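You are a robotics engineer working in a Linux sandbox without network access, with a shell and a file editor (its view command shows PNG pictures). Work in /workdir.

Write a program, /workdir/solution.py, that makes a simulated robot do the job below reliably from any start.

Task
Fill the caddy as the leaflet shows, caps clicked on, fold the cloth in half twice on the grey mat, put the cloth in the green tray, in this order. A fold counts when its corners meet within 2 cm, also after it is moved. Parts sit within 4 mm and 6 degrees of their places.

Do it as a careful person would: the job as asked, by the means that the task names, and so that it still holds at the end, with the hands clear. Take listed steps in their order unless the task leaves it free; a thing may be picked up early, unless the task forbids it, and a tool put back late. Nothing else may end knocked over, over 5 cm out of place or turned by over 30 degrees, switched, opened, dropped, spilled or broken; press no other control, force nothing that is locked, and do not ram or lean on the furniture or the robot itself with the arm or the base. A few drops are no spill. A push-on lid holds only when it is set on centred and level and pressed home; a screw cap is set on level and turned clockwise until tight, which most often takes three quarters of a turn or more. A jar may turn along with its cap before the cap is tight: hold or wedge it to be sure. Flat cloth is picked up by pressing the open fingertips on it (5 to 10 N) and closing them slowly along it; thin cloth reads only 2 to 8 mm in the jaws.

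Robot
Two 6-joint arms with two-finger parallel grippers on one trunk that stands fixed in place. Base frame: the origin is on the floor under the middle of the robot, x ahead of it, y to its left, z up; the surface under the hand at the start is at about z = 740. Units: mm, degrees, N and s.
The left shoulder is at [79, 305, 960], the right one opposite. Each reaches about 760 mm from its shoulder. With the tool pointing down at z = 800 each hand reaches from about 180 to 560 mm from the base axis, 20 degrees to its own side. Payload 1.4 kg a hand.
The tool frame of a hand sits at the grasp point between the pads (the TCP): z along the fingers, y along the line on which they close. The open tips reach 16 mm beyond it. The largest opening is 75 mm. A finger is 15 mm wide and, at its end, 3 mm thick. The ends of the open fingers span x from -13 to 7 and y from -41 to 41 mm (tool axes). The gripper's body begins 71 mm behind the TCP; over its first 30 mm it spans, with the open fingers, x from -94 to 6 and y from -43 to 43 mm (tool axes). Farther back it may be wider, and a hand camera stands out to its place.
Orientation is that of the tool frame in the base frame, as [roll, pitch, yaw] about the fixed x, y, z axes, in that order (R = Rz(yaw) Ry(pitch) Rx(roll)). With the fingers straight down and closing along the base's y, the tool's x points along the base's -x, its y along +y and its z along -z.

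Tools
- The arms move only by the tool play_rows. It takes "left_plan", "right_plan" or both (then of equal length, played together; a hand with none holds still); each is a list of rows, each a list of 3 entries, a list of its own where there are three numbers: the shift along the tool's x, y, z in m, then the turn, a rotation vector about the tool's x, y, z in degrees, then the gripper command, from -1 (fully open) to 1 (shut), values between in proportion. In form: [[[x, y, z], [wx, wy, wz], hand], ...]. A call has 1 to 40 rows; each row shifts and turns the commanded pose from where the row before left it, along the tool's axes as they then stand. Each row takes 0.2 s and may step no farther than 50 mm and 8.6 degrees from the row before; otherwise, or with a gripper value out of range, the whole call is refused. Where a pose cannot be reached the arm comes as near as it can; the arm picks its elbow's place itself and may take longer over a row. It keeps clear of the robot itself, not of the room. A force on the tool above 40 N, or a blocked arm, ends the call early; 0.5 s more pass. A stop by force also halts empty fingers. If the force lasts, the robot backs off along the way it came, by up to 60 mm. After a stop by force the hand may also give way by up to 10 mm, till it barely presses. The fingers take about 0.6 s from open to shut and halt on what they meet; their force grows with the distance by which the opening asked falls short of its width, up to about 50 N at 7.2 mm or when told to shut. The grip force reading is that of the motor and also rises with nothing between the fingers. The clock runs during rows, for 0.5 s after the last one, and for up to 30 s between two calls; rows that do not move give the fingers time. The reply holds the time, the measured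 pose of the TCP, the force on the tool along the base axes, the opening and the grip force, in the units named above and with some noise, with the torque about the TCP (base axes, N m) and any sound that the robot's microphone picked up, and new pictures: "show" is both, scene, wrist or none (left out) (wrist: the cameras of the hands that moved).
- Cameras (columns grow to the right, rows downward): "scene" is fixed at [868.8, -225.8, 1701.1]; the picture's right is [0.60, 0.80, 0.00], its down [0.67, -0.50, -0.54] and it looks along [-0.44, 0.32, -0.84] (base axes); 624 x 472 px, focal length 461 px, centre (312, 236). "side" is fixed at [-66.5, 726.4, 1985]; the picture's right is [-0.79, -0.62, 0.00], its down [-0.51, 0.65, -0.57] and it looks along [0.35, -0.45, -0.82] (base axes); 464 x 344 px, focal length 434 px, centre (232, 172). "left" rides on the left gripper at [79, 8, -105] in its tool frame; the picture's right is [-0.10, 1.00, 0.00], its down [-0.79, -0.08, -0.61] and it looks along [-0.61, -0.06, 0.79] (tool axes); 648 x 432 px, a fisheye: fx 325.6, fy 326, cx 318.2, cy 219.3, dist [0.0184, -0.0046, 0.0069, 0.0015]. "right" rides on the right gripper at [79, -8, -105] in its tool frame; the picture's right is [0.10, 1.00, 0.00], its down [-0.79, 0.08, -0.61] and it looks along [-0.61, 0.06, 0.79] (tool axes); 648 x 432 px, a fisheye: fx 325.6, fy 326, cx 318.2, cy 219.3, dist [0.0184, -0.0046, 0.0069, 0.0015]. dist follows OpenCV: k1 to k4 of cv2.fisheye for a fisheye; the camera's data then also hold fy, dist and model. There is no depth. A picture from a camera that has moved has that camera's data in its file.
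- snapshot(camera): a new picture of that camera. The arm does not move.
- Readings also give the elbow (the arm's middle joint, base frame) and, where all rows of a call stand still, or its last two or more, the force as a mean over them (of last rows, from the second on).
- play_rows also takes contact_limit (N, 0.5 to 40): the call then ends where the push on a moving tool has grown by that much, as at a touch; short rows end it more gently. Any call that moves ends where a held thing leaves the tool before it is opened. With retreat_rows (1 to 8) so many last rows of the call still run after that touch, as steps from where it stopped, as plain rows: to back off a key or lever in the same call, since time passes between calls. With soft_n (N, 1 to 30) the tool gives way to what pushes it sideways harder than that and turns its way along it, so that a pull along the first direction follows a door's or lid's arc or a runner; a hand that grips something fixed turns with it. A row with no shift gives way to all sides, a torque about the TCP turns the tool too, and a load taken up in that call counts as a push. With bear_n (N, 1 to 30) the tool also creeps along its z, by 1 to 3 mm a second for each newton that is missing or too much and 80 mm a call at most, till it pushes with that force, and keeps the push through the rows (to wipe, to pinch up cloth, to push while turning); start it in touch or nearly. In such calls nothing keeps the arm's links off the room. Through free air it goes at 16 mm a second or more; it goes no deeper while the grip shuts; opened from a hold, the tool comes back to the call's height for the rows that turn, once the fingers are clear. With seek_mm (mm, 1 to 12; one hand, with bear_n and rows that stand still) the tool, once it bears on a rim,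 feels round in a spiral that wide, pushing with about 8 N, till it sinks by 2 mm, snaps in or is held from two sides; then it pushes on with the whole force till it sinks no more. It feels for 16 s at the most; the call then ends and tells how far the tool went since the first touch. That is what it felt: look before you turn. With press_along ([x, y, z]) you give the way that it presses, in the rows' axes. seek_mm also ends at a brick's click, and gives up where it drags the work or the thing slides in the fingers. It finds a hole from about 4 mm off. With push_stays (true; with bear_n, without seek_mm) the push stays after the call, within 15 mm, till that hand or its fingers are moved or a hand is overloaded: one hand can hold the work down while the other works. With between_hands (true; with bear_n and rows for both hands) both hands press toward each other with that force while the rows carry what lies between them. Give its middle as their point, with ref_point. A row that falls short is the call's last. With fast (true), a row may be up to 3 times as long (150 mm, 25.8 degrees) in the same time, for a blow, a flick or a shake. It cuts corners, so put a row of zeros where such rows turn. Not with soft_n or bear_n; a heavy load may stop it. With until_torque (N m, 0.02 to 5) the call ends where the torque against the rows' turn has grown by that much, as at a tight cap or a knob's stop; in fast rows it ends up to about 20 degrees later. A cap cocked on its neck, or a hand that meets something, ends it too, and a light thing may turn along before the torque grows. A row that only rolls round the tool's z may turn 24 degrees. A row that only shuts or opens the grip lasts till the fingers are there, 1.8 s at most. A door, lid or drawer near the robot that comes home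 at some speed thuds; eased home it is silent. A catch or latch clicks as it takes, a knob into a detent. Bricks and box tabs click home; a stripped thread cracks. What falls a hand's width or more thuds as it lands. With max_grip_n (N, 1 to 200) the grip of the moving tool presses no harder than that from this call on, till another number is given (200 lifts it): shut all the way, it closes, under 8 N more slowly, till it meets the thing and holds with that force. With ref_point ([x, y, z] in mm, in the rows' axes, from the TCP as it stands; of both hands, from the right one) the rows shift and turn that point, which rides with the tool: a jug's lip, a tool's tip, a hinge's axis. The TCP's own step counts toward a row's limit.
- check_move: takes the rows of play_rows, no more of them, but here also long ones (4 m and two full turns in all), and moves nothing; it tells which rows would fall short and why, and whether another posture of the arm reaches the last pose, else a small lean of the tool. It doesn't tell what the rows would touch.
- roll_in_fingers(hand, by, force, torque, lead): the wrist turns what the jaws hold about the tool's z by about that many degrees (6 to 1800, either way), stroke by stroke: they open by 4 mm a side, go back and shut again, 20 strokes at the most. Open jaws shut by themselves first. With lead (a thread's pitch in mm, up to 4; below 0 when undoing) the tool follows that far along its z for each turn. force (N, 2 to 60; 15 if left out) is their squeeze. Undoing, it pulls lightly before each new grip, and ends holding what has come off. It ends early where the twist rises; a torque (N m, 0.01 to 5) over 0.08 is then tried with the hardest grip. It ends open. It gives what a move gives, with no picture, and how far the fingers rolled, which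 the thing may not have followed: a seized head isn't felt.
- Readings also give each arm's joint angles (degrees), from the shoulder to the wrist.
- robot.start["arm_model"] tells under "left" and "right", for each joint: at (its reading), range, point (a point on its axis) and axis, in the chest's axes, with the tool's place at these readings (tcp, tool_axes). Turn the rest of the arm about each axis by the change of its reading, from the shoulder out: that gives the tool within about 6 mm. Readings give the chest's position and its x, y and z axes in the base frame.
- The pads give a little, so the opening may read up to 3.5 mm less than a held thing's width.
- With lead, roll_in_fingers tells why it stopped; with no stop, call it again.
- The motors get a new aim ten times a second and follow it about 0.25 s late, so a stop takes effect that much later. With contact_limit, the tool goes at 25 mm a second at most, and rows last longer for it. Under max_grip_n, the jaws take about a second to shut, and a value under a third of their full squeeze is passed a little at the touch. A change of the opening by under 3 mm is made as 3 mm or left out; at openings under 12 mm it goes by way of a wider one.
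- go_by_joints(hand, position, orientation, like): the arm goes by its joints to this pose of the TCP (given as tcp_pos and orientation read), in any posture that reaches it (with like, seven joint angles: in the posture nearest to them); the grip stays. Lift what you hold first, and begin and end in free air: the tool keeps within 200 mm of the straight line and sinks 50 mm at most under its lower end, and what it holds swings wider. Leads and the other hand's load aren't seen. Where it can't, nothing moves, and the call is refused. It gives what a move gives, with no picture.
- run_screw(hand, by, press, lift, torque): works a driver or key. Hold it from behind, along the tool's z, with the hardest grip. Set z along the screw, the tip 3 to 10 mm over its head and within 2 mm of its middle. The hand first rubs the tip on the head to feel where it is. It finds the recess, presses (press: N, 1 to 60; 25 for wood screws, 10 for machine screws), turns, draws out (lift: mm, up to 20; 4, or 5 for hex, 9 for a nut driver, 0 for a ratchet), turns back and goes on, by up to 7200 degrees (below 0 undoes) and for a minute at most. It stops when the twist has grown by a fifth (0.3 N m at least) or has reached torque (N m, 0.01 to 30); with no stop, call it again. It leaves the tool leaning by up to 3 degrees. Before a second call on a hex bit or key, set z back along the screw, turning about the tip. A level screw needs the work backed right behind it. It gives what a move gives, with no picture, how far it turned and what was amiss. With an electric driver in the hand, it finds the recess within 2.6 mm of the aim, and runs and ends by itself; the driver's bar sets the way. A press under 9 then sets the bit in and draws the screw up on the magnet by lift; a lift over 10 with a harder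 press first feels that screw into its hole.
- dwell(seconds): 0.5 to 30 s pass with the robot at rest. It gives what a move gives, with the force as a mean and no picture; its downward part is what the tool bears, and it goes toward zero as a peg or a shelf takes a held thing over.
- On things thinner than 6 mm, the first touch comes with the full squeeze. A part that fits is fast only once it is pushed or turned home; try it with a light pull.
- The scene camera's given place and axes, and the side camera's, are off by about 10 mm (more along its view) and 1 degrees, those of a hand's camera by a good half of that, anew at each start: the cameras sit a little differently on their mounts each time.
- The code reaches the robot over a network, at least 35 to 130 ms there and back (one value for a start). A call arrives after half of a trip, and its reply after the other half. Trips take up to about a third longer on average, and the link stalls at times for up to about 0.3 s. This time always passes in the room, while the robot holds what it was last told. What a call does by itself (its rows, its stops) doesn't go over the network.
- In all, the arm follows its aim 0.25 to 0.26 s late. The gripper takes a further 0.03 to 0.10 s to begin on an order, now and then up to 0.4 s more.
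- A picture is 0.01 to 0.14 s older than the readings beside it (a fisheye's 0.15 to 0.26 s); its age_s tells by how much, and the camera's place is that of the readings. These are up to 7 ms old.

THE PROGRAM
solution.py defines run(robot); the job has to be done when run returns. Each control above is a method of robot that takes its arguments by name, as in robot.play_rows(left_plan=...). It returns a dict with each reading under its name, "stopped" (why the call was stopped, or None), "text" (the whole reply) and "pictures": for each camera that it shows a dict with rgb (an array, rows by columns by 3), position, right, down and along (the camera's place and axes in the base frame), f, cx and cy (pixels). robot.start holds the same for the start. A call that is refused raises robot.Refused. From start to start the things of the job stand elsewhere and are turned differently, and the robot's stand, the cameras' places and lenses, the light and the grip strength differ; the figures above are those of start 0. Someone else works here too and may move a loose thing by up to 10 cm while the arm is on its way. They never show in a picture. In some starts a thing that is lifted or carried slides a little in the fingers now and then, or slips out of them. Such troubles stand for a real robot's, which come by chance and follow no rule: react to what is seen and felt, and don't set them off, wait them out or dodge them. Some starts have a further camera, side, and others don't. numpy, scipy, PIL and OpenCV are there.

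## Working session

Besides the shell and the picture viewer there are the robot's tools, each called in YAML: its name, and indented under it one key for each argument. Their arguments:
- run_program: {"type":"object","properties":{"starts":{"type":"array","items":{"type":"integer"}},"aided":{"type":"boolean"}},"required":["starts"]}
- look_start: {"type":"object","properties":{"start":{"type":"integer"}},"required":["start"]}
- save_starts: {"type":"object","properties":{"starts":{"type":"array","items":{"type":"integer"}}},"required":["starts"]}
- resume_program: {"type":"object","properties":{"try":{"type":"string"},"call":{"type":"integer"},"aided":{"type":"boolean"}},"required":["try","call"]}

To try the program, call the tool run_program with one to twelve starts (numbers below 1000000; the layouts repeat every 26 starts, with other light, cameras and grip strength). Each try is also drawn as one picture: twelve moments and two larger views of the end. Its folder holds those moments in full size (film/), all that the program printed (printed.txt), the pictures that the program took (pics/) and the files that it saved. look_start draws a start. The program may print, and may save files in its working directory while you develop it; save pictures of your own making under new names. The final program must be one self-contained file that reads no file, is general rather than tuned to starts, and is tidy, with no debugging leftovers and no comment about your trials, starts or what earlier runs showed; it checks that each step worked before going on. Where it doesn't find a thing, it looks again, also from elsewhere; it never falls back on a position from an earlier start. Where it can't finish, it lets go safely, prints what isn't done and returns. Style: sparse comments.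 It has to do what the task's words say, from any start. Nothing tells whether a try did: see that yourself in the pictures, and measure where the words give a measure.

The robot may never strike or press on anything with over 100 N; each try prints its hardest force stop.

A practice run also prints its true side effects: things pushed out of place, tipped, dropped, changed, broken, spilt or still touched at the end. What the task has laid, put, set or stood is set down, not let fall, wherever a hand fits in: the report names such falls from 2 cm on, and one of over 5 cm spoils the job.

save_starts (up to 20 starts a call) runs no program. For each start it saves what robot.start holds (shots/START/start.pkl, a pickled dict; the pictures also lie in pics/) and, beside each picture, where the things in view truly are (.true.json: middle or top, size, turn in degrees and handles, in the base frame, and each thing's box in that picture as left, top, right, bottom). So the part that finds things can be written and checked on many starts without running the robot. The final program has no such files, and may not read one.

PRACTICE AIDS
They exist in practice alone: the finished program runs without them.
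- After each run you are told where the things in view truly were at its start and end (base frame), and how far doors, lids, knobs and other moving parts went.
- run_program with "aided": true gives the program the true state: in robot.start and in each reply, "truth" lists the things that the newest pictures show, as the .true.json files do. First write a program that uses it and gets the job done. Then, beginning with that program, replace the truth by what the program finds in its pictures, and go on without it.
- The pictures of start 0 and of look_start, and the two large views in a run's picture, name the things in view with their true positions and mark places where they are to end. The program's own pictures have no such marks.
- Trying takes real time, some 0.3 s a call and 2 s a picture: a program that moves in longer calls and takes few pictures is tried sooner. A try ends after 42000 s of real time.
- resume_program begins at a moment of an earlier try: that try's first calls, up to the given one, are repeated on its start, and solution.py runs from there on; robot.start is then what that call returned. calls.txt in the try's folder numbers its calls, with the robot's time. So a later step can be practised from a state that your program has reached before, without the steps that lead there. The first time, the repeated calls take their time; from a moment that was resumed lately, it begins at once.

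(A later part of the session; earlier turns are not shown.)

run_program:
  starts: [121,122,123,124,125,126,127,128,129,130]
  aided: true

```text
start 121: the program ran to its end; ended at 1405 s after 698 calls; force stops 0; side effects: none; picture: runs/182_start121/film.png
truly, at the start (base frame, mm): marker caddy middle [545.0, 237.0, 763.0], turned -96.0 degrees; black marker middle [373.0, 347.0, 755.0], turned -90.0 degrees; blue marker middle [373.0, 435.0, 755.0], turned -90.0 degrees; red marker middle [373.0, 305.0, 755.0], turned -90.0 degrees; green marker middle [373.0, 391.0, 755.0], turned -90.0 degrees; board eraser middle [605.0, 419.0, 755.0], turned 142.0 degrees; board spray bottle middle [338.0, 228.0, 798.0], turned -17.0 degrees; black marker cap middle [270.0, 293.0, 750.0], turned 165.0 degrees; blue marker cap middle [417.0, 198.0, 750.0], turned 142.0 degrees; red marker cap middle [645.0, 216.0, 750.0], turned 117.0 degrees; green marker cap middle [354.0, 155.0, 751.0], turned 98.0 degrees; cloth middle [521.0, -68.0, 744.0], its own corners [[337.0, 46.0, 743.0], [405.0, -252.0, 743.0], [704.0, -178.0, 741.0], [640.0, 104.0, 743.0]], 99% lying open; grey mat top [484.0, -55.0, 742.0], turned -90.0 degrees; tray top [549.0, -382.0, 744.0], turned -86.0 degrees
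truly, at the end (base frame, mm): marker caddy middle [546.0, 237.0, 763.0], turned -96.0 degrees; black marker middle [582.0, 300.0, 810.0], turned -134.0 degrees; blue marker middle [577.0, 255.0, 810.0], turned -88.0 degrees; red marker middle [574.0, 211.0, 810.0], turned -150.0 degrees; green marker middle [569.0, 168.0, 810.0], turned -51.0 degrees; board eraser middle [529.0, 265.0, 761.0], turned -96.0 degrees; board spray bottle middle [518.0, 180.0, 804.0], turned 29.0 degrees; black marker cap middle [582.0, 300.0, 864.0], turned 120.0 degrees; blue marker cap middle [577.0, 255.0, 864.0], turned -156.0 degrees; red marker cap middle [574.0, 211.0, 864.0], turned -159.0 degrees; green marker cap middle [569.0, 168.0, 864.0], turned -140.0 degrees; cloth middle [536.0, -396.0, 749.0], its own corners [[601.0, -472.0, 749.0], [599.0, -473.0, 748.0], [599.0, -474.0, 745.0], [602.0, -473.0, 751.0]], 26% lying open; grey mat top [484.0, -55.0, 742.0], turned -90.0 degrees; tray top [531.0, -381.0, 744.0], turned -95.0 degrees
calls 698 real 1900

start 122: the program ran to its end; ended at 1315 s after 657 calls; force stops 0; side effects: none; picture: runs/182_start122/film.png
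truly, at the start (base frame, mm): marker caddy middle [691.0, 256.0, 763.0], turned 2.0 degrees; black marker middle [473.0, 397.0, 755.0], turned -90.0 degrees; blue marker middle [473.0, 485.0, 755.0], turned -90.0 degrees; red marker middle [473.0, 355.0, 755.0], turned -90.0 degrees; green marker middle [473.0, 441.0, 755.0], turned -90.0 degrees; board eraser middle [718.0, 420.0, 755.0], turned 51.0 degrees; board spray bottle middle [516.0, 222.0, 798.0], turned 91.0 degrees; black marker cap middle [392.0, 222.0, 750.0], turned -145.0 degrees; blue marker cap middle [440.0, 222.0, 750.0], turned -79.0 degrees; red marker cap middle [358.0, 466.0, 750.0], turned -42.0 degrees; green marker cap middle [533.0, 302.0, 750.0], turned -52.0 degrees; cloth middle [584.0, -5.0, 744.0], its own corners [[413.0, 127.0, 743.0], [450.0, -176.0, 743.0], [755.0, -132.0, 743.0], [720.0, 153.0, 743.0]], 99% lying open; grey mat top [584.0, -5.0, 742.0], turned -90.0 degrees; tray top [759.0, -339.0, 744.0], turned -96.0 degrees
truly, at the end (base frame, mm): marker caddy middle [691.0, 256.0, 763.0], turned 2.0 degrees; black marker middle [624.0, 282.0, 810.0], turned -133.0 degrees; blue marker middle [669.0, 285.0, 810.0], turned -152.0 degrees; red marker middle [712.0, 287.0, 810.0], turned -133.0 degrees; green marker middle [756.0, 288.0, 810.0], turned -120.0 degrees; board eraser middle [664.0, 234.0, 761.0], turned 2.0 degrees; board spray bottle middle [754.0, 237.0, 804.0], turned 156.0 degrees; black marker cap middle [624.0, 282.0, 864.0], turned 132.0 degrees; blue marker cap middle [669.0, 285.0, 864.0], turned -177.0 degrees; red marker cap middle [712.0, 287.0, 864.0], turned -178.0 degrees; green marker cap middle [756.0, 288.0, 864.0], turned -124.0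 degrees; cloth middle [742.0, -346.0, 748.0], its own corners [[810.0, -419.0, 760.0], [808.0, -422.0, 759.0], [813.0, -414.0, 755.0], [807.0, -414.0, 762.0]], 26% lying open; grey mat top [584.0, -5.0, 742.0], turned -90.0 degrees; tray top [737.0, -331.0, 744.0], turned -95.0 degrees
calls 657 real 1790

start 123: the program ran to its end; ended at 1160 s after 569 calls; force stops 0; side effects: none; picture: runs/182_start123/film.png
truly, at the start (base frame, mm): marker caddy middle [594.0, 340.0, 763.0], turned 20.0 degrees; black marker middle [373.0, 397.0, 755.0], turned -90.0 degrees; blue marker middle [373.0, 485.0, 755.0], turned -90.0 degrees; red marker middle [373.0, 355.0, 755.0], turned -90.0 degrees; green marker middle [373.0, 441.0, 755.0], turned -90.0 degrees; board eraser middle [714.0, 474.0, 755.0], turned -168.0 degrees; board spray bottle middle [455.0, 248.0, 798.0], turned 80.0 degrees; black marker cap middle [329.0, 261.0, 750.0], turned -118.0 degrees; blue marker cap middle [257.0, 318.0, 750.0], turned -71.0 degrees; red marker cap middle [521.0, 462.0, 750.0], turned 68.0 degrees; green marker cap middle [276.0, 413.0, 750.0], turned -89.0 degrees; cloth middle [507.0, -25.0, 744.0], its own corners [[322.0, 87.0, 743.0], [393.0, -210.0, 743.0], [691.0, -132.0, 741.0], [624.0, 148.0, 743.0]], 99% lying open; grey mat top [484.0, -5.0, 742.0], turned -90.0 degrees; tray top [647.0, -322.0, 744.0], turned -82.0 degrees
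truly, at the end (base frame, mm): marker caddy middle [594.0, 340.0, 763.0], turned 20.0 degrees; black marker middle [521.0, 347.0, 810.0], turned -130.0 degrees; blue marker middle [563.0, 362.0, 810.0], turned -127.0 degrees; red marker middle [604.0, 376.0, 810.0], turned -115.0 degrees; green marker middle [645.0, 391.0, 810.0], turned -126.0 degrees; board eraser middle [575.0, 311.0, 761.0], turned -160.0 degrees; board spray bottle middle [659.0, 340.0, 804.0], turned 107.0 degrees; black marker cap middle [521.0, 347.0, 864.0], turned 140.0 degrees; blue marker cap middle [563.0, 362.0, 864.0], turned 140.0 degrees; red marker cap middle [604.0, 376.0, 864.0], turned 150.0 degrees; green marker cap middle [645.0, 391.0, 864.0], turned 150.0 degrees; cloth middle [637.0, -345.0, 748.0], its own corners [[712.0, -408.0, 755.0], [714.0, -407.0, 754.0], [718.0, -408.0, 745.0], [717.0, -405.0, 755.0]], 27% lying open; grey mat top [484.0, -5.0, 742.0], turned -90.0 degrees; tray top [628.0, -333.0, 744.0], turned -84.0 degrees
calls 569 real 1617

start 124: the program ran to its end; ended at 1348 s after 704 calls; force stops 0; side effects: none; picture: runs/182_start124/film.png
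truly, at the start (base frame, mm): marker caddy middle [478.0, 255.0, 763.0], turned -85.0 degrees; black marker middle [323.0, 347.0, 755.0], turned -90.0 degrees; blue marker middle [323.0, 435.0, 755.0], turned -90.0 degrees; red marker middle [323.0, 305.0, 755.0], turned -90.0 degrees; green marker middle [323.0, 391.0, 755.0], turned -90.0 degrees; board eraser middle [468.0, 405.0, 755.0], turned 8.0 degrees; board spray bottle middle [364.0, 215.0, 798.0], turned -176.0 degrees; black marker cap middle [289.0, 151.0, 750.0], turned 169.0 degrees; blue marker cap middle [383.0, 150.0, 750.0], turned 16.0 degrees; red marker cap middle [564.0, 329.0, 750.0], turned -90.0 degrees; green marker cap middle [579.0, 263.0, 750.0], turned -129.0 degrees; cloth middle [396.0, -65.0, 744.0], its own corners [[214.0, 51.0, 741.0], [278.0, -247.0, 743.0], [578.0, -176.0, 743.0], [517.0, 106.0, 743.0]], 99% lying open; grey mat top [434.0, -55.0, 742.0], turned -90.0 degrees; tray top [592.0, -380.0, 744.0], turned -102.0 degrees
truly, at the end (base frame, mm): marker caddy middle [478.0, 255.0, 763.0], turned -85.0 degrees; black marker middle [502.0, 324.0, 810.0], turned -124.0 degrees; blue marker middle [506.0, 280.0, 810.0], turned -89.0 degrees; red marker middle [510.0, 237.0, 810.0], turned -148.0 degrees; green marker middle [514.0, 193.0, 810.0], turned -60.0 degrees; board eraser middle [457.0, 279.0, 761.0], turned -84.0 degrees; board spray bottle middle [463.0, 194.0, 804.0], turned -152.0 degrees; black marker cap middle [502.0, 324.0, 864.0], turned 128.0 degrees; blue marker cap middle [506.0, 280.0, 864.0], turned 167.0 degrees; red marker cap middle [510.0, 237.0, 864.0], turned 142.0 degrees; green marker cap middle [514.0, 193.0, 864.0], turned -138.0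 degrees; cloth middle [602.0, -389.0, 749.0], its own corners [[649.0, -485.0, 745.0], [664.0, -473.0, 749.0], [655.0, -469.0, 745.0], [658.0, -467.0, 752.0]], 27% lying open; grey mat top [434.0, -55.0, 742.0], turned -90.0 degrees; tray top [592.0, -380.0, 744.0], turned -102.0 degrees
calls 704 real 1944

start 125: the program ran to its end; ended at 1208 s after 605 calls; force stops 0; side effects: none; picture: runs/182_start125/film.png
truly, at the start (base frame, mm): marker caddy middle [605.0, 261.0, 763.0], turned -141.0 degrees; black marker middle [373.0, 347.0, 755.0], turned -90.0 degrees; blue marker middle [373.0, 435.0, 755.0], turned -90.0 degrees; red marker middle [373.0, 305.0, 755.0], turned -90.0 degrees; green marker middle [373.0, 391.0, 755.0], turned -90.0 degrees; board eraser middle [635.0, 418.0, 755.0], turned -29.0 degrees; board spray bottle middle [365.0, 224.0, 798.0], turned 97.0 degrees; black marker cap middle [474.0, 282.0, 750.0], turned 130.0 degrees; blue marker cap middle [299.0, 168.0, 750.0], turned -164.0 degrees; red marker cap middle [459.0, 169.0, 750.0], turned 7.0 degrees; green marker cap middle [377.0, 165.0, 750.0], turned 116.0 degrees; cloth middle [524.0, -80.0, 744.0], its own corners [[355.0, 56.0, 743.0], [386.0, -248.0, 743.0], [692.0, -211.0, 741.0], [663.0, 76.0, 743.0]], 99% lying open; grey mat top [484.0, -55.0, 742.0], turned -90.0 degrees; tray top [708.0, -372.0, 744.0], turned -86.0 degrees
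truly, at the end (base frame, mm): marker caddy middle [605.0, 261.0, 763.0], turned -141.0 degrees; black marker middle [676.0, 279.0, 810.0], turned -128.0 degrees; blue marker middle [642.0, 252.0, 810.0], turned -140.0 degrees; red marker middle [608.0, 224.0, 810.0], turned -148.0 degrees; green marker middle [573.0, 196.0, 810.0], turned -46.0 degrees; board eraser middle [614.0, 294.0, 761.0], turned 39.0 degrees; board spray bottle middle [546.0, 238.0, 804.0], turned -12.0 degrees; black marker cap middle [676.0, 279.0, 864.0], turned 124.0 degrees; blue marker cap middle [642.0, 252.0, 864.0], turned 130.0 degrees; red marker cap middle [608.0, 224.0, 864.0], turned 118.0 degrees; green marker cap middle [573.0, 196.0, 864.0], turned -110.0 degrees; cloth middle [698.0, -380.0, 749.0], its own corners [[769.0, -465.0, 750.0], [770.0, -435.0, 748.0], [767.0, -445.0, 745.0], [766.0, -429.0, 765.0]], 27% lying open; grey mat top [484.0, -55.0, 742.0], turned -90.0 degrees; tray top [685.0, -372.0, 744.0], turned -86.0 degrees
calls 605 real 1757

start 126: the program ran to its end; ended at 1205 s after 593 calls; force stops 0; side effects: none; picture: runs/182_start126/film.png
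truly, at the start (base frame, mm): marker caddy middle [589.0, 200.0, 763.0], turned -90.0 degrees; black marker middle [423.0, 297.0, 755.0], turned -90.0 degrees; blue marker middle [423.0, 385.0, 755.0], turned -90.0 degrees; red marker middle [423.0, 255.0, 755.0], turned -90.0 degrees; green marker middle [423.0, 341.0, 755.0], turned -90.0 degrees; board eraser middle [595.0, 369.0, 755.0], turned -155.0 degrees; board spray bottle middle [480.0, 180.0, 798.0], turned -35.0 degrees; black marker cap middle [350.0, 95.0, 750.0], turned 29.0 degrees; blue marker cap middle [322.0, 309.0, 750.0], turned 0.0 degrees; red marker cap middle [674.0, 239.0, 750.0], turned 13.0 degrees; green marker cap middle [475.0, 123.0, 750.0], turned -176.0 degrees; cloth middle [582.0, -85.0, 744.0], its own corners [[408.0, 44.0, 743.0], [451.0, -259.0, 743.0], [755.0, -209.0, 741.0], [715.0, 77.0, 743.0]], 99% lying open; grey mat top [534.0, -105.0, 742.0], turned -90.0 degrees; tray top [609.0, -443.0, 744.0], turned -91.0 degrees
truly, at the end (base frame, mm): marker caddy middle [589.0, 200.0, 763.0], turned -90.0 degrees; black marker middle [620.0, 265.0, 810.0], turned -69.0 degrees; blue marker middle [619.0, 222.0, 810.0], turned -105.0 degrees; red marker middle [619.0, 177.0, 810.0], turned -110.0 degrees; green marker middle [620.0, 134.0, 810.0], turned -54.0 degrees; board eraser middle [569.0, 227.0, 761.0], turned 90.0 degrees; board spray bottle middle [571.0, 139.0, 804.0], turned -101.0 degrees; black marker cap middle [620.0, 265.0, 864.0], turned 160.0 degrees; blue marker cap middle [619.0, 222.0, 864.0], turned 160.0 degrees; red marker cap middle [619.0, 177.0, 864.0], turned 151.0 degrees; green marker cap middle [620.0, 134.0, 864.0], turned -120.0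 degrees; cloth middle [610.0, -465.0, 751.0], its own corners [[670.0, -534.0, 759.0], [673.0, -535.0, 749.0], [674.0, -536.0, 747.0], [676.0, -535.0, 754.0]], 26% lying open; grey mat top [534.0, -105.0, 742.0], turned -90.0 degrees; tray top [603.0, -450.0, 744.0], turned -94.0 degrees
calls 593 real 1706

start 127: the program ran to its end; ended at 1479 s after 734 calls; force stops 0; side effects: none; picture: runs/182_start127/film.png
truly, at the start (base frame, mm): marker caddy middle [540.0, 184.0, 763.0], turned -91.0 degrees; black marker middle [373.0, 297.0, 755.0], turned -90.0 degrees; blue marker middle [373.0, 385.0, 755.0], turned -90.0 degrees; red marker middle [373.0, 255.0, 755.0], turned -90.0 degrees; green marker middle [373.0, 341.0, 755.0], turned -90.0 degrees; board eraser middle [633.0, 368.0, 755.0], turned -149.0 degrees; board spray bottle middle [518.0, 320.0, 798.0], turned -155.0 degrees; black marker cap middle [306.0, 106.0, 750.0], turned 169.0 degrees; blue marker cap middle [408.0, 153.0, 750.0], turned 133.0 degrees; red marker cap middle [688.0, 108.0, 750.0], turned 177.0 degrees; green marker cap middle [425.0, 99.0, 750.0], turned -174.0 degrees; cloth middle [439.0, -120.0, 744.0], its own corners [[269.0, 13.0, 741.0], [304.0, -290.0, 743.0], [609.0, -248.0, 743.0], [576.0, 38.0, 743.0]], 99% lying open; grey mat top [484.0, -105.0, 742.0], turned -90.0 degrees; tray top [595.0, -416.0, 744.0], turned -98.0 degrees
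truly, at the end (base frame, mm): marker caddy middle [540.0, 184.0, 763.0], turned -92.0 degrees; black marker middle [573.0, 249.0, 810.0], turned -77.0 degrees; blue marker middle [572.0, 205.0, 810.0], turned -63.0 degrees; red marker middle [570.0, 161.0, 810.0], turned -82.0 degrees; green marker middle [568.0, 117.0, 810.0], turned -24.0 degrees; board eraser middle [521.0, 211.0, 761.0], turned 88.0 degrees; board spray bottle middle [519.0, 124.0, 804.0], turned -164.0 degrees; black marker cap middle [573.0, 249.0, 864.0], turned -180.0 degrees; blue marker cap middle [572.0, 205.0, 864.0], turned -145.0 degrees; red marker cap middle [570.0, 161.0, 864.0], turned 126.0 degrees; green marker cap middle [568.0, 117.0, 864.0], turned -123.0 degrees; cloth middle [583.0, -436.0, 748.0], its own corners [[639.0, -516.0, 759.0], [642.0, -519.0, 755.0], [646.0, -515.0, 746.0], [636.0, -509.0, 757.0]], 26% lying open; grey mat top [484.0, -105.0, 742.0], turned -90.0 degrees; tray top [579.0, -417.0, 744.0], turned -99.0 degrees
STUCK a pose was out of reach
calls 734 real 2019

start 128: the program ran to its end; ended at 1125 s after 580 calls; force stops 0; side effects: none; picture: runs/182_start128/film.png
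truly, at the start (base frame, mm): marker caddy middle [494.0, 211.0, 763.0], turned -103.0 degrees; black marker middle [323.0, 297.0, 755.0], turned -90.0 degrees; blue marker middle [323.0, 385.0, 755.0], turned -90.0 degrees; red marker middle [323.0, 255.0, 755.0], turned -90.0 degrees; green marker middle [323.0, 341.0, 755.0], turned -90.0 degrees; board eraser middle [544.0, 371.0, 755.0], turned -23.0 degrees; board spray bottle middle [612.0, 156.0, 798.0], turned 4.0 degrees; black marker cap middle [314.0, 115.0, 750.0], turned 28.0 degrees; blue marker cap middle [235.0, 128.0, 750.0], turned -21.0 degrees; red marker cap middle [294.0, 151.0, 750.0], turned -113.0 degrees; green marker cap middle [276.0, 432.0, 750.0], turned -65.0 degrees; cloth middle [481.0, -129.0, 744.0], its own corners [[315.0, 10.0, 743.0], [340.0, -294.0, 743.0], [647.0, -263.0, 741.0], [623.0, 24.0, 743.0]], 99% lying open; grey mat top [434.0, -105.0, 742.0], turned -90.0 degrees; tray top [644.0, -424.0, 744.0], turned -105.0 degrees
truly, at the end (base frame, mm): marker caddy middle [494.0, 211.0, 763.0], turned -103.0 degrees; black marker middle [538.0, 269.0, 810.0], turned -129.0 degrees; blue marker middle [529.0, 227.0, 810.0], turned -58.0 degrees; red marker middle [519.0, 183.0, 810.0], turned -72.0 degrees; green marker middle [509.0, 140.0, 810.0], turned -59.0 degrees; board eraser middle [482.0, 243.0, 761.0], turned 77.0 degrees; board spray bottle middle [461.0, 155.0, 804.0], turned -46.0 degrees; black marker cap middle [538.0, 269.0, 864.0], turned 128.0 degrees; blue marker cap middle [529.0, 227.0, 864.0], turned 147.0 degrees; red marker cap middle [519.0, 183.0, 864.0], turned -166.0 degrees; green marker cap middle [509.0, 140.0, 864.0], turned -154.0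 degrees; cloth middle [625.0, -442.0, 748.0], its own corners [[681.0, -526.0, 754.0], [680.0, -530.0, 747.0], [678.0, -525.0, 745.0], [677.0, -522.0, 764.0]], 27% lying open; grey mat top [434.0, -105.0, 742.0], turned -90.0 degrees; tray top [621.0, -424.0, 744.0], turned -106.0 degrees
calls 580 real 1598

start 129: the program ran to its end; ended at 1112 s after 549 calls; force stops 0; side effects: none; picture: runs/182_start129/film.png
truly, at the start (base frame, mm): marker caddy middle [531.0, 236.0, 763.0], turned -93.0 degrees; black marker middle [373.0, 347.0, 755.0], turned -90.0 degrees; blue marker middle [373.0, 435.0, 755.0], turned -90.0 degrees; red marker middle [373.0, 305.0, 755.0], turned -90.0 degrees; green marker middle [373.0, 391.0, 755.0], turned -90.0 degrees; board eraser middle [633.0, 394.0, 755.0], turned -176.0 degrees; board spray bottle middle [641.0, 237.0, 798.0], turned -132.0 degrees; black marker cap middle [423.0, 211.0, 750.0], turned -44.0 degrees; blue marker cap middle [662.0, 304.0, 750.0], turned 117.0 degrees; red marker cap middle [472.0, 390.0, 750.0], turned 93.0 degrees; green marker cap middle [269.0, 402.0, 750.0], turned 58.0 degrees; cloth middle [486.0, -24.0, 744.0], its own corners [[313.0, 106.0, 743.0], [355.0, -197.0, 743.0], [659.0, -149.0, 743.0], [619.0, 137.0, 743.0]], 99% lying open; grey mat top [484.0, -55.0, 742.0], turned -90.0 degrees; tray top [612.0, -365.0, 744.0], turned -86.0 degrees
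truly, at the end (base frame, mm): marker caddy middle [531.0, 236.0, 763.0], turned -93.0 degrees; black marker middle [565.0, 300.0, 810.0], turned -131.0 degrees; blue marker middle [562.0, 257.0, 810.0], turned -71.0 degrees; red marker middle [561.0, 213.0, 810.0], turned -149.0 degrees; green marker middle [559.0, 168.0, 810.0], turned -63.0 degrees; board eraser middle [513.0, 265.0, 761.0], turned 88.0 degrees; board spray bottle middle [510.0, 177.0, 804.0], turned -172.0 degrees; black marker cap middle [565.0, 300.0, 864.0], turned 126.0 degrees; blue marker cap middle [562.0, 257.0, 864.0], turned -171.0 degrees; red marker cap middle [561.0, 213.0, 864.0], turned 156.0 degrees; green marker cap middle [559.0, 168.0, 864.0], turned -159.0 degrees; cloth middle [606.0, -389.0, 749.0], its own corners [[688.0, -452.0, 755.0], [685.0, -450.0, 754.0], [684.0, -450.0, 745.0], [679.0, -439.0, 763.0]], 26% lying open; grey mat top [484.0, -55.0, 742.0], turned -90.0 degrees; tray top [600.0, -380.0, 744.0], turned -88.0 degrees
calls 549 real 1620

start 130: the program ran to its end; ended at 1283 s after 613 calls; force stops 0; side effects: none; picture: runs/182_start130/film.png
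truly, at the start (base frame, mm): marker caddy middle [598.0, 318.0, 764.0], turned 62.0 degrees; black marker middle [373.0, 447.0, 755.0], turned -90.0 degrees; blue marker middle [373.0, 535.0, 755.0], turned -90.0 degrees; red marker middle [373.0, 405.0, 755.0], turned -90.0 degrees; green marker middle [373.0, 491.0, 755.0], turned -90.0 degrees; board eraser middle [590.0, 507.0, 755.0], turned 161.0 degrees; board spray bottle middle [312.0, 299.0, 798.0], turned 27.0 degrees; black marker cap middle [473.0, 379.0, 750.0], turned 96.0 degrees; blue marker cap middle [448.0, 322.0, 750.0], turned 25.0 degrees; red marker cap middle [458.0, 271.0, 750.0], turned -10.0 degrees; green marker cap middle [359.0, 366.0, 750.0], turned -173.0 degrees; cloth middle [445.0, 37.0, 744.0], its own corners [[273.0, 169.0, 741.0], [312.0, -134.0, 743.0], [617.0, -90.0, 743.0], [580.0, 196.0, 743.0]], 99% lying open; grey mat top [484.0, 45.0, 742.0], turned -90.0 degrees; tray top [589.0, -276.0, 744.0], turned -92.0 degrees
truly, at the end (base frame, mm): marker caddy middle [589.0, 362.0, 763.0], turned 61.0 degrees; black marker middle [529.0, 319.0, 810.0], turned -134.0 degrees; blue marker middle [551.0, 358.0, 810.0], turned -133.0 degrees; red marker middle [573.0, 396.0, 810.0], turned -125.0 degrees; green marker middle [595.0, 434.0, 810.0], turned -118.0 degrees; board eraser middle [594.0, 329.0, 761.0], turned -119.0 degrees; board spray bottle middle [636.0, 405.0, 804.0], turned 152.0 degrees; black marker cap middle [529.0, 319.0, 864.0], turned 155.0 degrees; blue marker cap middle [551.0, 358.0, 864.0], turned 144.0 degrees; red marker cap middle [573.0, 396.0, 864.0], turned 132.0 degrees; green marker cap middle [595.0, 434.0, 864.0], turned 141.0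 degrees; cloth middle [586.0, -298.0, 749.0], its own corners [[653.0, -374.0, 759.0], [654.0, -371.0, 756.0], [659.0, -361.0, 752.0], [657.0, -371.0, 760.0]], 26% lying open; grey mat top [484.0, 45.0, 742.0], turned -90.0 degrees; tray top [578.0, -286.0, 744.0], turned -94.0 degrees
calls 613 real 1821
```

```bash
cd /workdir; ./sm.sh 182 100 6; ./uv.sh 182 FOLD_AGAIN gripped freed patted STOW; cat uv.sh sm.sh fl.sh fr.sh
```

```text
== runs/182_start121
BRING red cap 80
   STUCK the blue marker does not go in 225
blue marker 2 268
   STUCK the black cap does not go in 374
black cap 2 410
blue cap 2 456
snap at: 15 18 12 15  last: checkpoint 698 stow
== runs/182_start122
green cap 2 289
eraser 2 414
   JUMP 585 tray [ 758. -338.  744.] [ 597. -323.  744.]
   JUMP 585 green tray [ 758. -338.  755.] [ 597. -323.  755.]
   JUMP 639 tray [ 598. -323.  744.] [ 735. -331.  744.]
   JUMP 639 green tray [ 598. -323.  755.] [ 735. -331.  755.]
snap at: 15 15 12 15  last: checkpoint 657 stow
== runs/182_start123
eraser 2 364
   JUMP 529 tray [ 646. -322.  744.] [ 543. -327.  744.]
   JUMP 529 green tray [ 646. -322.  755.] [ 543. -327.  755.]
   JUMP 561 tray [ 543. -327.  744.] [ 626. -333.  744.]
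   JUMP 561 green tray [ 543. -327.  755.] [ 626. -333.  755.]
snap at: 15 12 12 15  last: checkpoint 569 stow
== runs/182_start124
BRING green cap 80
   STUCK the black marker does not go in 178
black marker 2 216
red cap 2 341
snap at: 12 12 12 15  last: checkpoint 704 stow
== runs/182_start125
   STUCK a pose was out of reach 235
   STUCK a pose was out of reach 246
blue cap 2 247
blue cap 3 282
   JUMP 371 board eraser [616. 297. 778.] [623. 301. 778.]
   JUMP 597 tray [ 550. -372.  744.] [ 685. -373.  744.]
snap at: 15 12 12 15  last: checkpoint 605 stow
== runs/182_start126
BRING red cap 80
   JUMP 529 tray [ 608. -443.  744.] [ 591. -430.  744.]
   JUMP 529 green tray [ 608. -443.  755.] [ 591. -430.  755.]
   JUMP 585 tray [ 591. -430.  744.] [ 603. -450.  745.]
   JUMP 585 green tray [ 591. -430.  755.] [ 603. -450.  756.]
snap at: 15 18 12 15  last: checkpoint 593 stow
== runs/182_start127
BRING red cap 80
   JUMP 88 red marker cap [688. 108. 750.] [694. 118. 750.]
   JUMP 337 board eraser [633. 368. 755.] [630. 375. 756.]
eraser 2 384
   JUMP 646 tray [ 595. -416.  744.] [ 554. -422.  744.]
   JUMP 646 green tray [ 595. -416.  755.] [ 554. -422.  755.]
snap at: 12 12 12 12  last: checkpoint 637 fold-again
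== runs/182_start128
   JUMP 396 board spray bottle [463. 169. 811.] [462. 155. 810.]
   JUMP 542 tray [ 643. -424.  744.] [ 557. -422.  744.]
   JUMP 542 green tray [ 643. -424.  755.] [ 557. -422.  755.]
   JUMP 572 tray [ 556. -422.  744.] [ 621. -424.  744.]
   JUMP 572 green tray [ 556. -422.  755.] [ 621. -424.  755.]
snap at: 15 15 15 12  last: checkpoint 580 stow
== runs/182_start129
   JUMP 501 tray [ 611. -366.  744.] [ 568. -375.  744.]
   JUMP 501 green tray [ 611. -366.  755.] [ 568. -375.  755.]
   JUMP 541 tray [ 567. -375.  744.] [ 598. -380.  744.]
   JUMP 541 green tray [ 567. -375.  755.] [ 598. -380.  755.]
snap at: 18 12 12 15  last: checkpoint 549 stow
== runs/182_start130
   JUMP 80 marker caddy [598. 318. 764.] [589. 362. 763.]
   JUMP 556 tray [ 589. -276.  744.] [ 563. -278.  744.]
   JUMP 556 green tray [ 589. -276.  755.] [ 563. -278.  755.]
   JUMP 603 tray [ 563. -278.  744.] [ 578. -286.  744.]
   JUMP 603 green tray [ 563. -278.  755.] [ 578. -286.  755.]
snap at: 12 18 15 18  last: checkpoint 613 stow
121: F1 -11,-7|-12,2 F2 -4,1,5|-3,-1,4|-4,4,8 S10/6 gripped -3,1,2|-4,2,1|-2,1,3 S4/4 freed 0,3,4|-1,1,3|1,3,6 S7/3 STOW 0,3,4|-1,1,3|1,3,6 S7/3
122: F1 -1,-11|-11,0 F2 -1,11,5|-1,-4,6|-4,3,8 S14/14 gripped -4,0,2|-1,0,1|-6,0,13 S14/6 freed 0,-4,5|1,-3,4|-10,-4,22 S25/11 patted 4,-11,4|6,-13,3|-1,-10,11 S15/14 STOW 3,-6,5|4,-8,4|-4,-5,7 S10/9
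123: F1 -9,-9|-13,3 F2 -5,1,5|-4,-4,4|-5,2,8 S10/6 gripped -6,1,2|-5,1,1|-4,0,3 S7/6 freed -4,-4,10|-4,-2,9|-3,1,10 S12/6 STOW -4,-5,10|-3,-3,9|-3,1,10 S12/6
124: F1 -9,-6|-9,3 F2 4,-11,0|1,14,9|-6,-1,7 S26/25 gripped 1,0,4|4,1,0|-9,1,20 S24/13 freed 4,-7,8|5,5,7|-11,-4,19 S22/18 STOW 10,-14,0|8,6,4|0,4,7 S21/20
125: F1 1,-5|-7,6 F2 12,-18,0|-8,27,6|-18,21,20 S52/48 gripped 12,-1,14|-6,23,7|-25,18,21 S42/41 freed 13,3,13|-8,23,7|-18,21,25 S37/35 STOW 17,-11,5|-6,8,3|-13,9,20 S39/36
126: F1 -7,-6|-12,1 F2 4,-6,20|-8,4,2|-3,1,16 S23/15 gripped -8,-2,24|-3,0,2|-2,1,20 S25/8 freed -9,1,25|-3,3,-1|-2,5,15 S27/9 patted -2,-2,6|-1,-2,1|1,2,1 S7/5 STOW -4,-2,12|-1,0,2|1,2,7 S13/6
127: F1 -10,-4|-10,4 F2 -3,-3,5|-3,14,6|-13,5,6 S17/17 gripped -18,1,20|-1,0,2|-24,0,17 S29/24 freed -12,-2,18|-1,-1,10|-18,13,8 S23/22 STUCK a pose was out of reach stow find insp
128: F1 -4,-5|-7,-2 F2 -1,6,15|4,-2,2|-4,4,19 S20/10 gripped 0,0,5|3,0,2|-6,-1,15 S16/9 freed 2,2,10|5,-1,2|-3,1,19 S19/8 STOW 3,1,9|6,-1,2|-3,1,19 S19/9
129: F1 -6,-7|-8,3 F2 6,-13,3|-1,1,7|-11,0,10 S22/21 gripped 5,-1,4|1,0,6|-13,1,19 S24/18 freed 4,1,10|0,0,9|-12,5,19 S23/16 STOW 4,1,10|1,1,9|-12,4,18 S22/16
130: F1 -8,-9|-10,3 F2 1,0,5|-1,-5,4|2,2,8 S9/8 gripped 0,0,7|-2,-1,1|-3,0,3 S7/3 freed 1,-4,13|0,-4,5|0,0,9 S14/4 patted 7,-13,6|4,-10,3|6,-8,7 S16/15 STOW 7,-13,7|6,-10,4|7,-7,8 S16/14
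#!/bin/bash
# uv.sh RUN [tags] : (u,v,z) of c0|c1|c3 against c2
python3 - "$@" <<'PY'
import sys,glob,re,numpy as np
tags=sys.argv[2:] or ['FOLD_AGAIN','STOW']
for d in sorted(glob.glob(f'runs/{sys.argv[1]}_start*'),key=lambda d:int(d.split('start')[1].split('_')[0])):
    out=d.split('start')[1]+':'
    for l in open(d+'/out.txt',errors='ignore').read().split('\n'):
        l=re.sub(r' +',' ',l).strip();w=l.split(' ')[0]
        if w=='VARIANT' and '{}' not in l: out+=' '+re.sub(r"[' :{}]|steps.*?\],?",'',l[8:])
        if w=='FOLD_ONCE': out+=' F1 '+'|'.join(re.sub(' ','',p).rsplit(',',1)[0] for p in l.split('|')[1:3])
        if any(w.startswith(t) for t in tags) and 'SPREAD' in l:
            P=[np.array(p.split(','),float) for p in l.split('|')[1:4]];m=re.search(r'SPREAD (\d+) xy (\d+) top (\S+)',l)
            out+=' %s '%{'FOLD_AGAIN':'F2'}.get(w,w)+'|'.join('%d,%d,%d'%(round((p[0]-p[1])*.707),round((p[0]+p[1])*.707),p[2]) for p in P)+' S%s/%s'%(m[1],m[2])
        if w in('STUCK','Traceback') and not l[-1].isdigit(): out+=' '+l[:44]
    print(out)
PY
#!/bin/bash
# sm.sh RUN : short summary of the logs of a run
for d in runs/$1_start*; do echo "== $d"; grep -a "STUCK\|JUMP\|BRING\|^stand\|Error\|^[a-z ]* [2-9] [0-9]*$" $d/out.txt | cut -c1-${2:-110} | head -${3:-12}; echo "snap at: $(grep -a 'press.* 1$' $d/out.txt | awk '{print $2}' | tr '\n' ' ') last: $(grep -a ^checkpoint $d/out.txt | tail -1)"; done
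#!/bin/bash
./var.sh "171_start1004 171_start1006 171_start1008 171_start1009 171_start1010 171_start1005" "[dict(seq=$1)]" dbg cdbg fl
#!/bin/bash
for r in "$@"; do ./uv.sh $r down lowX freeX patX pressed ironX | sed 's/ seq[^ ]* / /'; done
```

```bash
cd /workdir && for s in 125 124 129; do echo == $s; ./lg.sh 182_start$s 'inset [0-9-]+ [0-9-]+ excess' 60 150 | fold -w 230; done; cat dev/cdbg.py
```

```text
== 125
 inset -24 26 excess 6;laid24 513 c3 -60,-114, 11| -29, 51, 29| 8, 24, 11| -36, 30, 10| SPREAD 65 xy 58 top 35 3.4 74.8 ;@c3 laid f-48,13 t-46,11;@c3 open f-49,9 t-48,17;@c3 iron f-25,6 t-20,17;@c3 up f-29,35 t-21,20 v1;above 524 
c3 -37,-127, 20| -12, -25, 1| 7, 22, 9| -14, 16, 19| SPREAD 51 xy 50 top 29 41.7 74.8 ; c23 [1 0] outmost [13 -24] top [-8 -16] [-21 1];above 538 c3 -27,-120, 20| -5, -20, 0| 13, 25, 6| -3, 23, 19| SPREAD 48 xy 48 top 29 41.7 74.8
 ; c23 [1 0] outmost [14 -16] top [-11 -6] [-19 13];above 552 c3 -22,-116, 21| -4, -21, 0| 13, 25, 6| 2, 27, 20| SPREAD 52 xy 48 top 29 41.7 74.8 ; c23 [1 0] outmost [14 -16] top [-7 4] [-19 19];FOLD_AGAIN 554 c3 -22,-116, 21| -4,
 -21, 0| 13, 25, 6| 2, 27, 20| SPREAD 52 xy 48 top 29 41.7 74.8 ;checkpoint 554 fold-again; refit tray 0.81 moved [-0 1.9 0.3] err [-0.1 1.1 1.6]; refit tray 0.92 moved [-0.6 0.8 0.1] err [-0.4 -0.8 1.7]; tray tilt 6 [1 1] 3 -> -7
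 (-8);stack 570 c3 -22,-116, 21| -4, -21, 0| 13, 25, 6| 2, 27, 20| SPREAD 52 xy 48 top 29 41.7 69.7 err 2.2,-1.9 1.8,2.2; pin [52 20] [35 7]; pinch right tilt 26 z 0.3 -0.7 -> -0.9 inner slid -35.6 opening 2.2;gripped 578 c3 -32,-
112, 22| 8, -9, 14| 12, 21, 7| -5, 30, 21| SPREAD 42 xy 41 top 26 41.7 2.2 ; drape skew -7 tilt 39;down 580 c3 184,-348, 24| 6, -3, 18| 6, 24, 6| -8, 34, 17| SPREAD 40 xy 40 top 28 41.7 2.0 ;freed 582 c3 191,-354, 28| 11, -7, 13| 
11, 22, 7| 2, 27, 25| SPREAD 37 xy 35 top 28 41.7 28.0 ;aslant 588 c3 191,-354, 28| 11, -7, 13| 11, 22, 7| 2, 27, 25| SPREAD 37 xy 35 top 28 41.7 75.0 ; height 15 lag 28 -26 [1 8 14 26];above 591 c3 191,-354, 28| 11, -7, 13| 11, 2
2, 7| 2, 27, 25| SPREAD 37 xy 35 top 28 41.7 75.0 ; c23 [2 1] outmost [15 2] top [-11 2] [-18 21]; JUMP 597 tray [550 -372 744] [685 -373 744]; JUMP 597 green tray [550 -372 755] [685 -373 755]; refit tray 0.98 moved [-0.6 -0.9 0.
3] err [-0.5 -0.9 1.9]; tray tilt 9 [-23 -1] -7 -> 2 (3); refit tray 1.00 moved [-0.2 0.1 -0.2] err [-0.7 -0.7 1.7];STOW 605 c3 334,-328, 23| 4, -20, 5| 2, 10, 3| -3, 16, 20| SPREAD 39 xy 36 top 27 41.7 74.5 ;checkpoint 605 stow;
== 124
 inset -24 26 excess 0;laid24 585 c3 -36,-119, 21| -30, 32, 22| 10, 12, 16| -33, 28, 20| SPREAD 49 xy 46 top 26 2.2 74.9 ;@c3 laid f-41,13 t-43,21;@c3 open f-45,9 t-32,15;@c3 iron f-17,5 t-18,3;@c3 up f-22,39 t-17,7 v-3;above 597 
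c3 -16,-136, 7| -6, -10, 0| 10, 9, 10| -13, 11, 6| SPREAD 27 xy 25 top 25 41.6 74.9 ; c23 [2 1] outmost [12 -7] top [4 -10] [-17 -3];above 609 c3 -10,-133, 8| -3, -7, 1| 11, 8, 9| -7, 14, 7| SPREAD 22 xy 21 top 25 41.6 74.6 ; c23 
[2 1] outmost [15 -1] top [4 -6] [-15 4];above 624 c3 -8,-134, 10| -3, -7, 1| 11, 8, 9| -5, 13, 9| SPREAD 22 xy 21 top 25 41.6 74.9 ; c23 [2 1] outmost [13 -1] top [-12 7] [-13 5];above 638 c3 -8,-143, 8| -5, -10, 0| 11, 9, 9| -5,
 4, 7| SPREAD 26 xy 25 top 24 41.6 74.6 ; c23 [2 1] outmost [12 -6] top [-5 -0] [-6 -1];FOLD_AGAIN 640 c3 -8,-143, 8| -5, -10, 0| 11, 9, 9| -5, 4, 7| SPREAD 26 xy 25 top 24 41.6 74.6 ;checkpoint 640 fold-again; refit tray 0.89 mov
ed [-1 -0.3 1.4] err [-0.1 0.2 1.8];stack 645 c3 -8,-143, 8| -5, -10, 0| 11, 9, 9| -5, 4, 7| SPREAD 26 xy 25 top 24 41.6 69.4 err 2.9,-1.8 5.5,-9.1; pin [48 13] [38 8]; pinch right tilt 26 z 0.1 -0.9 -> -1.0 inner slid -30.6 openi
ng 3.2;gripped 653 c3 -8,-135, 21| 1, -1, 4| 3, -2, 0| -6, 7, 20| SPREAD 24 xy 13 top 40 41.6 3.2 ;lifted 657 c3 -26,-117, 89| 1, 0, 4| 3, -2, 1| -10, 12, 17| SPREAD 25 xy 19 top 93 74.6 3.2 ; blue 0.00 21; drape skew 5 tilt 39;do
wn 659 c3 278,-357, 28| 1, 0, 4| 3, -2, 1| -13, 13, 24| SPREAD 32 xy 23 top 34 74.6 3.2 ;freed 661 c3 281,-363, 22| -2, -8, 8| 7, 0, 7| -10, 5, 19| SPREAD 22 xy 18 top 34 74.6 28.2 ;aslant 667 c3 281,-363, 22| -2, -8, 8| 7, 0, 7| 
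-10, 5, 19| SPREAD 22 xy 18 top 34 74.6 74.9 ; height 10 lag 28 -28 [1 8 9 20];above 670 c3 281,-363, 22| -2, -8, 8| 7, 0, 7| -10, 5, 19| SPREAD 22 xy 18 top 34 74.6 74.9 ; c23 [-0 1] outmost [10 -3] top [-18 -2] [-11 -4];above 68
3 c3 305,-362, 12| 6, -14, 0| 11, -2, 4| 14, 7, 9| SPREAD 24 xy 22 top 25 74.6 74.9 ; c23 [-0 1] outmost [18 -2] top [5 14] [5 15];above 700 c3 294,-366, 10| -3, -17, 0| 10, -2, 4| 3, 3, 7| SPREAD 21 xy 20 top 26 74.6 74.9 ; c23 [
-0 1] outmost [20 -3] top [1 5] [-0 4]; refit tray 0.93 moved [1.6 -0.2 0.9] err [1.5 -0.1 2.7];STOW 704 c3 294,-366, 10| -3, -17, 0| 10, -2, 4| 3, 3, 7| SPREAD 21 xy 20 top 26 74.6 74.9 ;checkpoint 704 stow;
== 129
 inset -21 26 excess 0;laid30 465 c3 -56,-131, 17| -31, 36, 19| -1, 2, 10| -34, 32, 16| SPREAD 51 xy 48 top 30 2.0 74.9 ;@c3 laid f-45,12 t-47,17;@c3 open f-40,16 t-30,21;@c3 iron f-20,5 t-23,5;@c3 up f-23,42 t-25,10 v-5;above 477
 c3 -43,-148, 10| -15, -9, 3| -1, 2, 9| -21, 15, 9| SPREAD 27 xy 26 top 29 41.7 74.9 ; c23 [1 1] outmost [8 -5] top [-25 -4] [-25 -5];above 490 c3 -30,-155, 11| -5, -13, 3| 0, 1, 7| -8, 8, 10| SPREAD 22 xy 21 top 25 41.7 74.5 ; c2
3 [1 1] outmost [11 -9] top [-7 4] [-11 -0];FOLD_AGAIN 492 c3 -30,-155, 11| -5, -13, 3| 0, 1, 7| -8, 8, 10| SPREAD 22 xy 21 top 25 41.7 74.5 ;checkpoint 492 fold-again; refit tray 0.88 moved [-0.8 -1.8 2.7] err [0 -1.2 0.9]; JUMP 
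501 tray [611 -366 744] [568 -375 744]; JUMP 501 green tray [611 -366 755] [568 -375 755]; refit tray 0.84 moved [1.4 7.3 0.1] err [0 5.8 1.1]; tray tilt 0 [7 8] 4 -> -4 (-5);stack 510 c3 -30,-155, 11| -5, -13, 3| 0, 1, 7| -8, 8, 
10| SPREAD 22 xy 21 top 25 74.5 70.2 err 2.0,-0.9 7.8,-0.2; pin [47 15] [33 8]; pinch right tilt 25 z 0.1 -1.1 -> -1.0 inner slid -30.2 opening 3.1;gripped 517 c3 -30,-150, 20| 3, -4, 4| 1, -1, 6| -9, 10, 19| SPREAD 24 xy 18 top 2
9 74.5 3.1 ;lifted 521 c3 -49,-134, 85| 2, -2, 5| 0, 1, 6| -13, 14, 13| SPREAD 23 xy 22 top 89 74.5 2.3 ; blue 0.00 21; drape skew -3 tilt 39;down 523 c3 180,-371, 22| 2, -2, 6| -0, 1, 7| -13, 14, 15| SPREAD 24 xy 22 top 35 74.5 2
.3 ;freed 525 c3 189,-371, 22| 4, -2, 10| 0, 0, 9| -5, 12, 19| SPREAD 23 xy 16 top 28 74.5 28.1 ;aslant 531 c3 189,-371, 22| 4, -2, 10| 0, 0, 9| -5, 12, 19| SPREAD 23 xy 16 top 28 74.5 74.9 ; height 11 lag 22 -21 [1 10 11 20];abov
e 534 c3 189,-371, 22| 4, -2, 10| 0, 0, 9| -5, 12, 19| SPREAD 23 xy 16 top 28 74.5 74.9 ; c23 [-3 -2] outmost [7 0] top [-15 2] [-12 5]; JUMP 541 tray [567 -375 744] [598 -380 744]; JUMP 541 green tray [567 -375 755] [598 -380 755
]; refit tray 1.00 moved [0.5 -11.6 0.5] err [-1.4 -0.6 1.6]; tray tilt 0 [-13 -14] -4 -> 2 (4); refit tray 0.91 moved [0.6 0.6 0.4] err [-0.9 0.1 2];STOW 549 c3 228,-365, 21| 4, -2, 10| 1, 0, 9| -6, 11, 18| SPREAD 22 xy 16 top 26
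 74.5 74.9 ;checkpoint 549 stow;
def _corners(self):
    T = self.robot.truth
    if 'cloth' not in T or 'grey mat' not in T: return None
    m = T['grey mat']['top']; C = (self.mat * flat(m[0], m[1], MAT).inv()).carry(np.array(T['cloth']['own_corners'], float))
    if not hasattr(self, 'c0'): self.c0 = int(np.argmax(C[:, 1] - C[:, 0]))
    return np.roll(C, -self.c0, 0)[::-1 if hasattr(self, 'flipped') else 1]
def _tell(self, tag, seen=None, view=None):
    C = _corners(self); s = ''
    if view is not None: cv2.imwrite('v_%03d_%s.jpg' % (self.robot.n, tag.replace(' ', '-')), view.rgb[..., ::-1])
    if C is None: return log(tag, self.robot.n, seen)
    f = lambda c: '%4.0f,%4.0f,%3.0f|' % tuple(c @ getattr(self, 'turned', np.eye(3))); t = self.robot.truth['cloth']
    if seen is not None: s = 'err ' + ' '.join('%.1f,%.1f' % tuple((p - C[norm(C - p).argmin()])[:2]) for p in np.atleast_2d(seen))
    elif view is not None and tag[:3] in ('nea', 'far', 'end'): s = 'UNSEEN'
    two = norm(C[0] - C[1]) < 150
    log('%-12s %3d c3 %s' % (tag, self.robot.n, f(self.mat.inv().carry(C[3:])[0])), f(C[0] - C[2 if two else 3]), *((f(C[1] - C[2]), f(C[3] - C[2]), 'SPREAD %.0f xy %.0f' % (max(norm(p - q) for p, q in combinations(C, 2)), max(norm((p - q)[:2]) for p, q in combinations(C, 2)))) if two else (f(C[1] - C[2]), '%.0f %.0f' % (norm(C[0] - C[1]), norm(C[2] - C[3])))),
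        'top %.0f' % (t['top_z'] - MAT), '%.1f %.1f' % (self.left.opening, self.right.opening), s)
def _fingers(self, arm, way):
    T = arm.tool(); f = T.carry(fingertip(T.R) + np.array([[0, 1, 0], [0, -1, 0]]) * arm.opening / 2); f = f[np.argsort(f @ way)]
    if arm.opening > 15:
        self._f0 = f; C = _corners(self)
        if C is not None: log('     pin', *[(np.array([way, np.cross(UP, way)]) @ (f[1] - c)).round() for c in C if norm(c - f[0]) < 50][:2])
    else: log('     pinch', arm.side, 'tilt %.0f z %.1f %.1f -> %.1f inner slid %.1f opening %.1f' % (np.degrees(np.arccos(-T.R[2, 2])), *(self._f0[:, 2] - MAT), f[0, 2] - MAT, (f[1] - self._f0[1]) @ way, arm.opening))
Motion.tell, Motion.fingers, Motion.corners = _tell, _fingers, _corners
_K = {}
def K(name, default): return _K.get(name, default)
def pick_variant():
    V = eval(open('/workdir/tmp/variants').read()); k = 0
    if isinstance(V, dict): V = [v for S, v in V.items() if int(os.getcwd().split('start')[-1].split('_')[0]) in S] or [{}]
    while True:
        try: os.mkdir('/workdir/tmp/lock/%d' % k + isinstance(V, tuple) * os.getcwd().split('start')[-1].split('_')[0].rjust(6, '_')); break
        except FileExistsError: k += 1
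    _K.update(V[k % len(V)]); log('VARIANT', _K)

def _say(self, tag, arm, corner, way):
    C = _corners(self)
    if C is None: return
    F = np.array([way, np.cross(UP, way), UP]); C = (C[[2, 1, 0, 3] if norm(C[0] - C[1]) < 150 else [3, 0]] - corner) @ F.T
    T = arm.tool(); f = T.carry(fingertip(T.R) + np.array([[0, 1, 0], [0, -1, 0]]) * arm.opening / 2); f = (f[np.argsort(f @ way)] - corner) @ F.T
    log('.%-6s' % tag, '%.0f %.0f %.1f %.1f #' % (*f[0], f[1, 2]), '|'.join('%.0f %.0f %.0f' % tuple(c) for c in C), arm.opening)
Motion.say = _say
def _trial(b):
    arm = b.right; corner, edges = b.stack; depth = K('depth', 42); way = -unit(sum(edges)); b.shot('x'); C = b.corners(); corner = level(C[2])
    say = lambda tag: (cv2.imwrite('v_%03d_%s.jpg' % (b.robot.n, tag), b.look(arm).rgb[..., ::-1]), b.say(tag, arm, corner, way))
    out = 5 - min((C - corner) @ way); arm.facing = -1
    tool = b.astride(arm, corner, way, -1, depth, 4, out)
    b.hover(arm, tool, depth + out); say('before'); b.scoop(arm, tool, way, 4)
    b.carry({arm: [arm.tool().shifted(22 * UP + 5 * way), b.holding(arm, level(arm.grasp + 15 * way, MAT + 50), way)]}, 12); say('up')
    if b.corners()[:, 2].min() < MAT + 25: raise Stuck('missed')
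    spot = level(arm.grasp + 280 * way)
    b.carry({arm: [b.holding(arm, spot - back * way + up * UP, way) for back, up in [(245, 125), (190, 230), (170, 200), (130, 160), (80, 105), (35, 45), (15, 22)]]}, 12)
    b.unroll({arm: (spot, way)}, depth, 4, 3); corner = spot; say('free')
Folder.trial = _trial
def _rear(self, tag, hinges, picture=False):
    for arm, (spot, way) in hinges.items():
        if picture: cv2.imwrite('v_%03d_%s-%s.jpg' % (self.robot.n, tag, arm.side), self.look(arm).rgb[..., ::-1])
        C = _corners(self)
        if C is None: return
        lo, hi = (2, 3) if len(hinges) == 1 else (3, 0) if arm is self.left else (2, 1)
        F = np.array([way, np.cross(UP, way), UP]); f = arm.tool().carry(TIP + np.array([[0, 1, 0], [0, -1, 0]]) * arm.opening / 2); f = f[np.argmin(f @ way)]
        a, c = F @ (f - level(C[lo])), F @ (C[hi] - level(C[lo]))
        log('@c%d %s f%.0f,%.0f t%.0f,%.0f' % (hi, tag, a[0], a[2], c[0], c[2]) + (' v%.0f' % c[1] if tag == 'up' else ''))
Motion.rear = _rear
```

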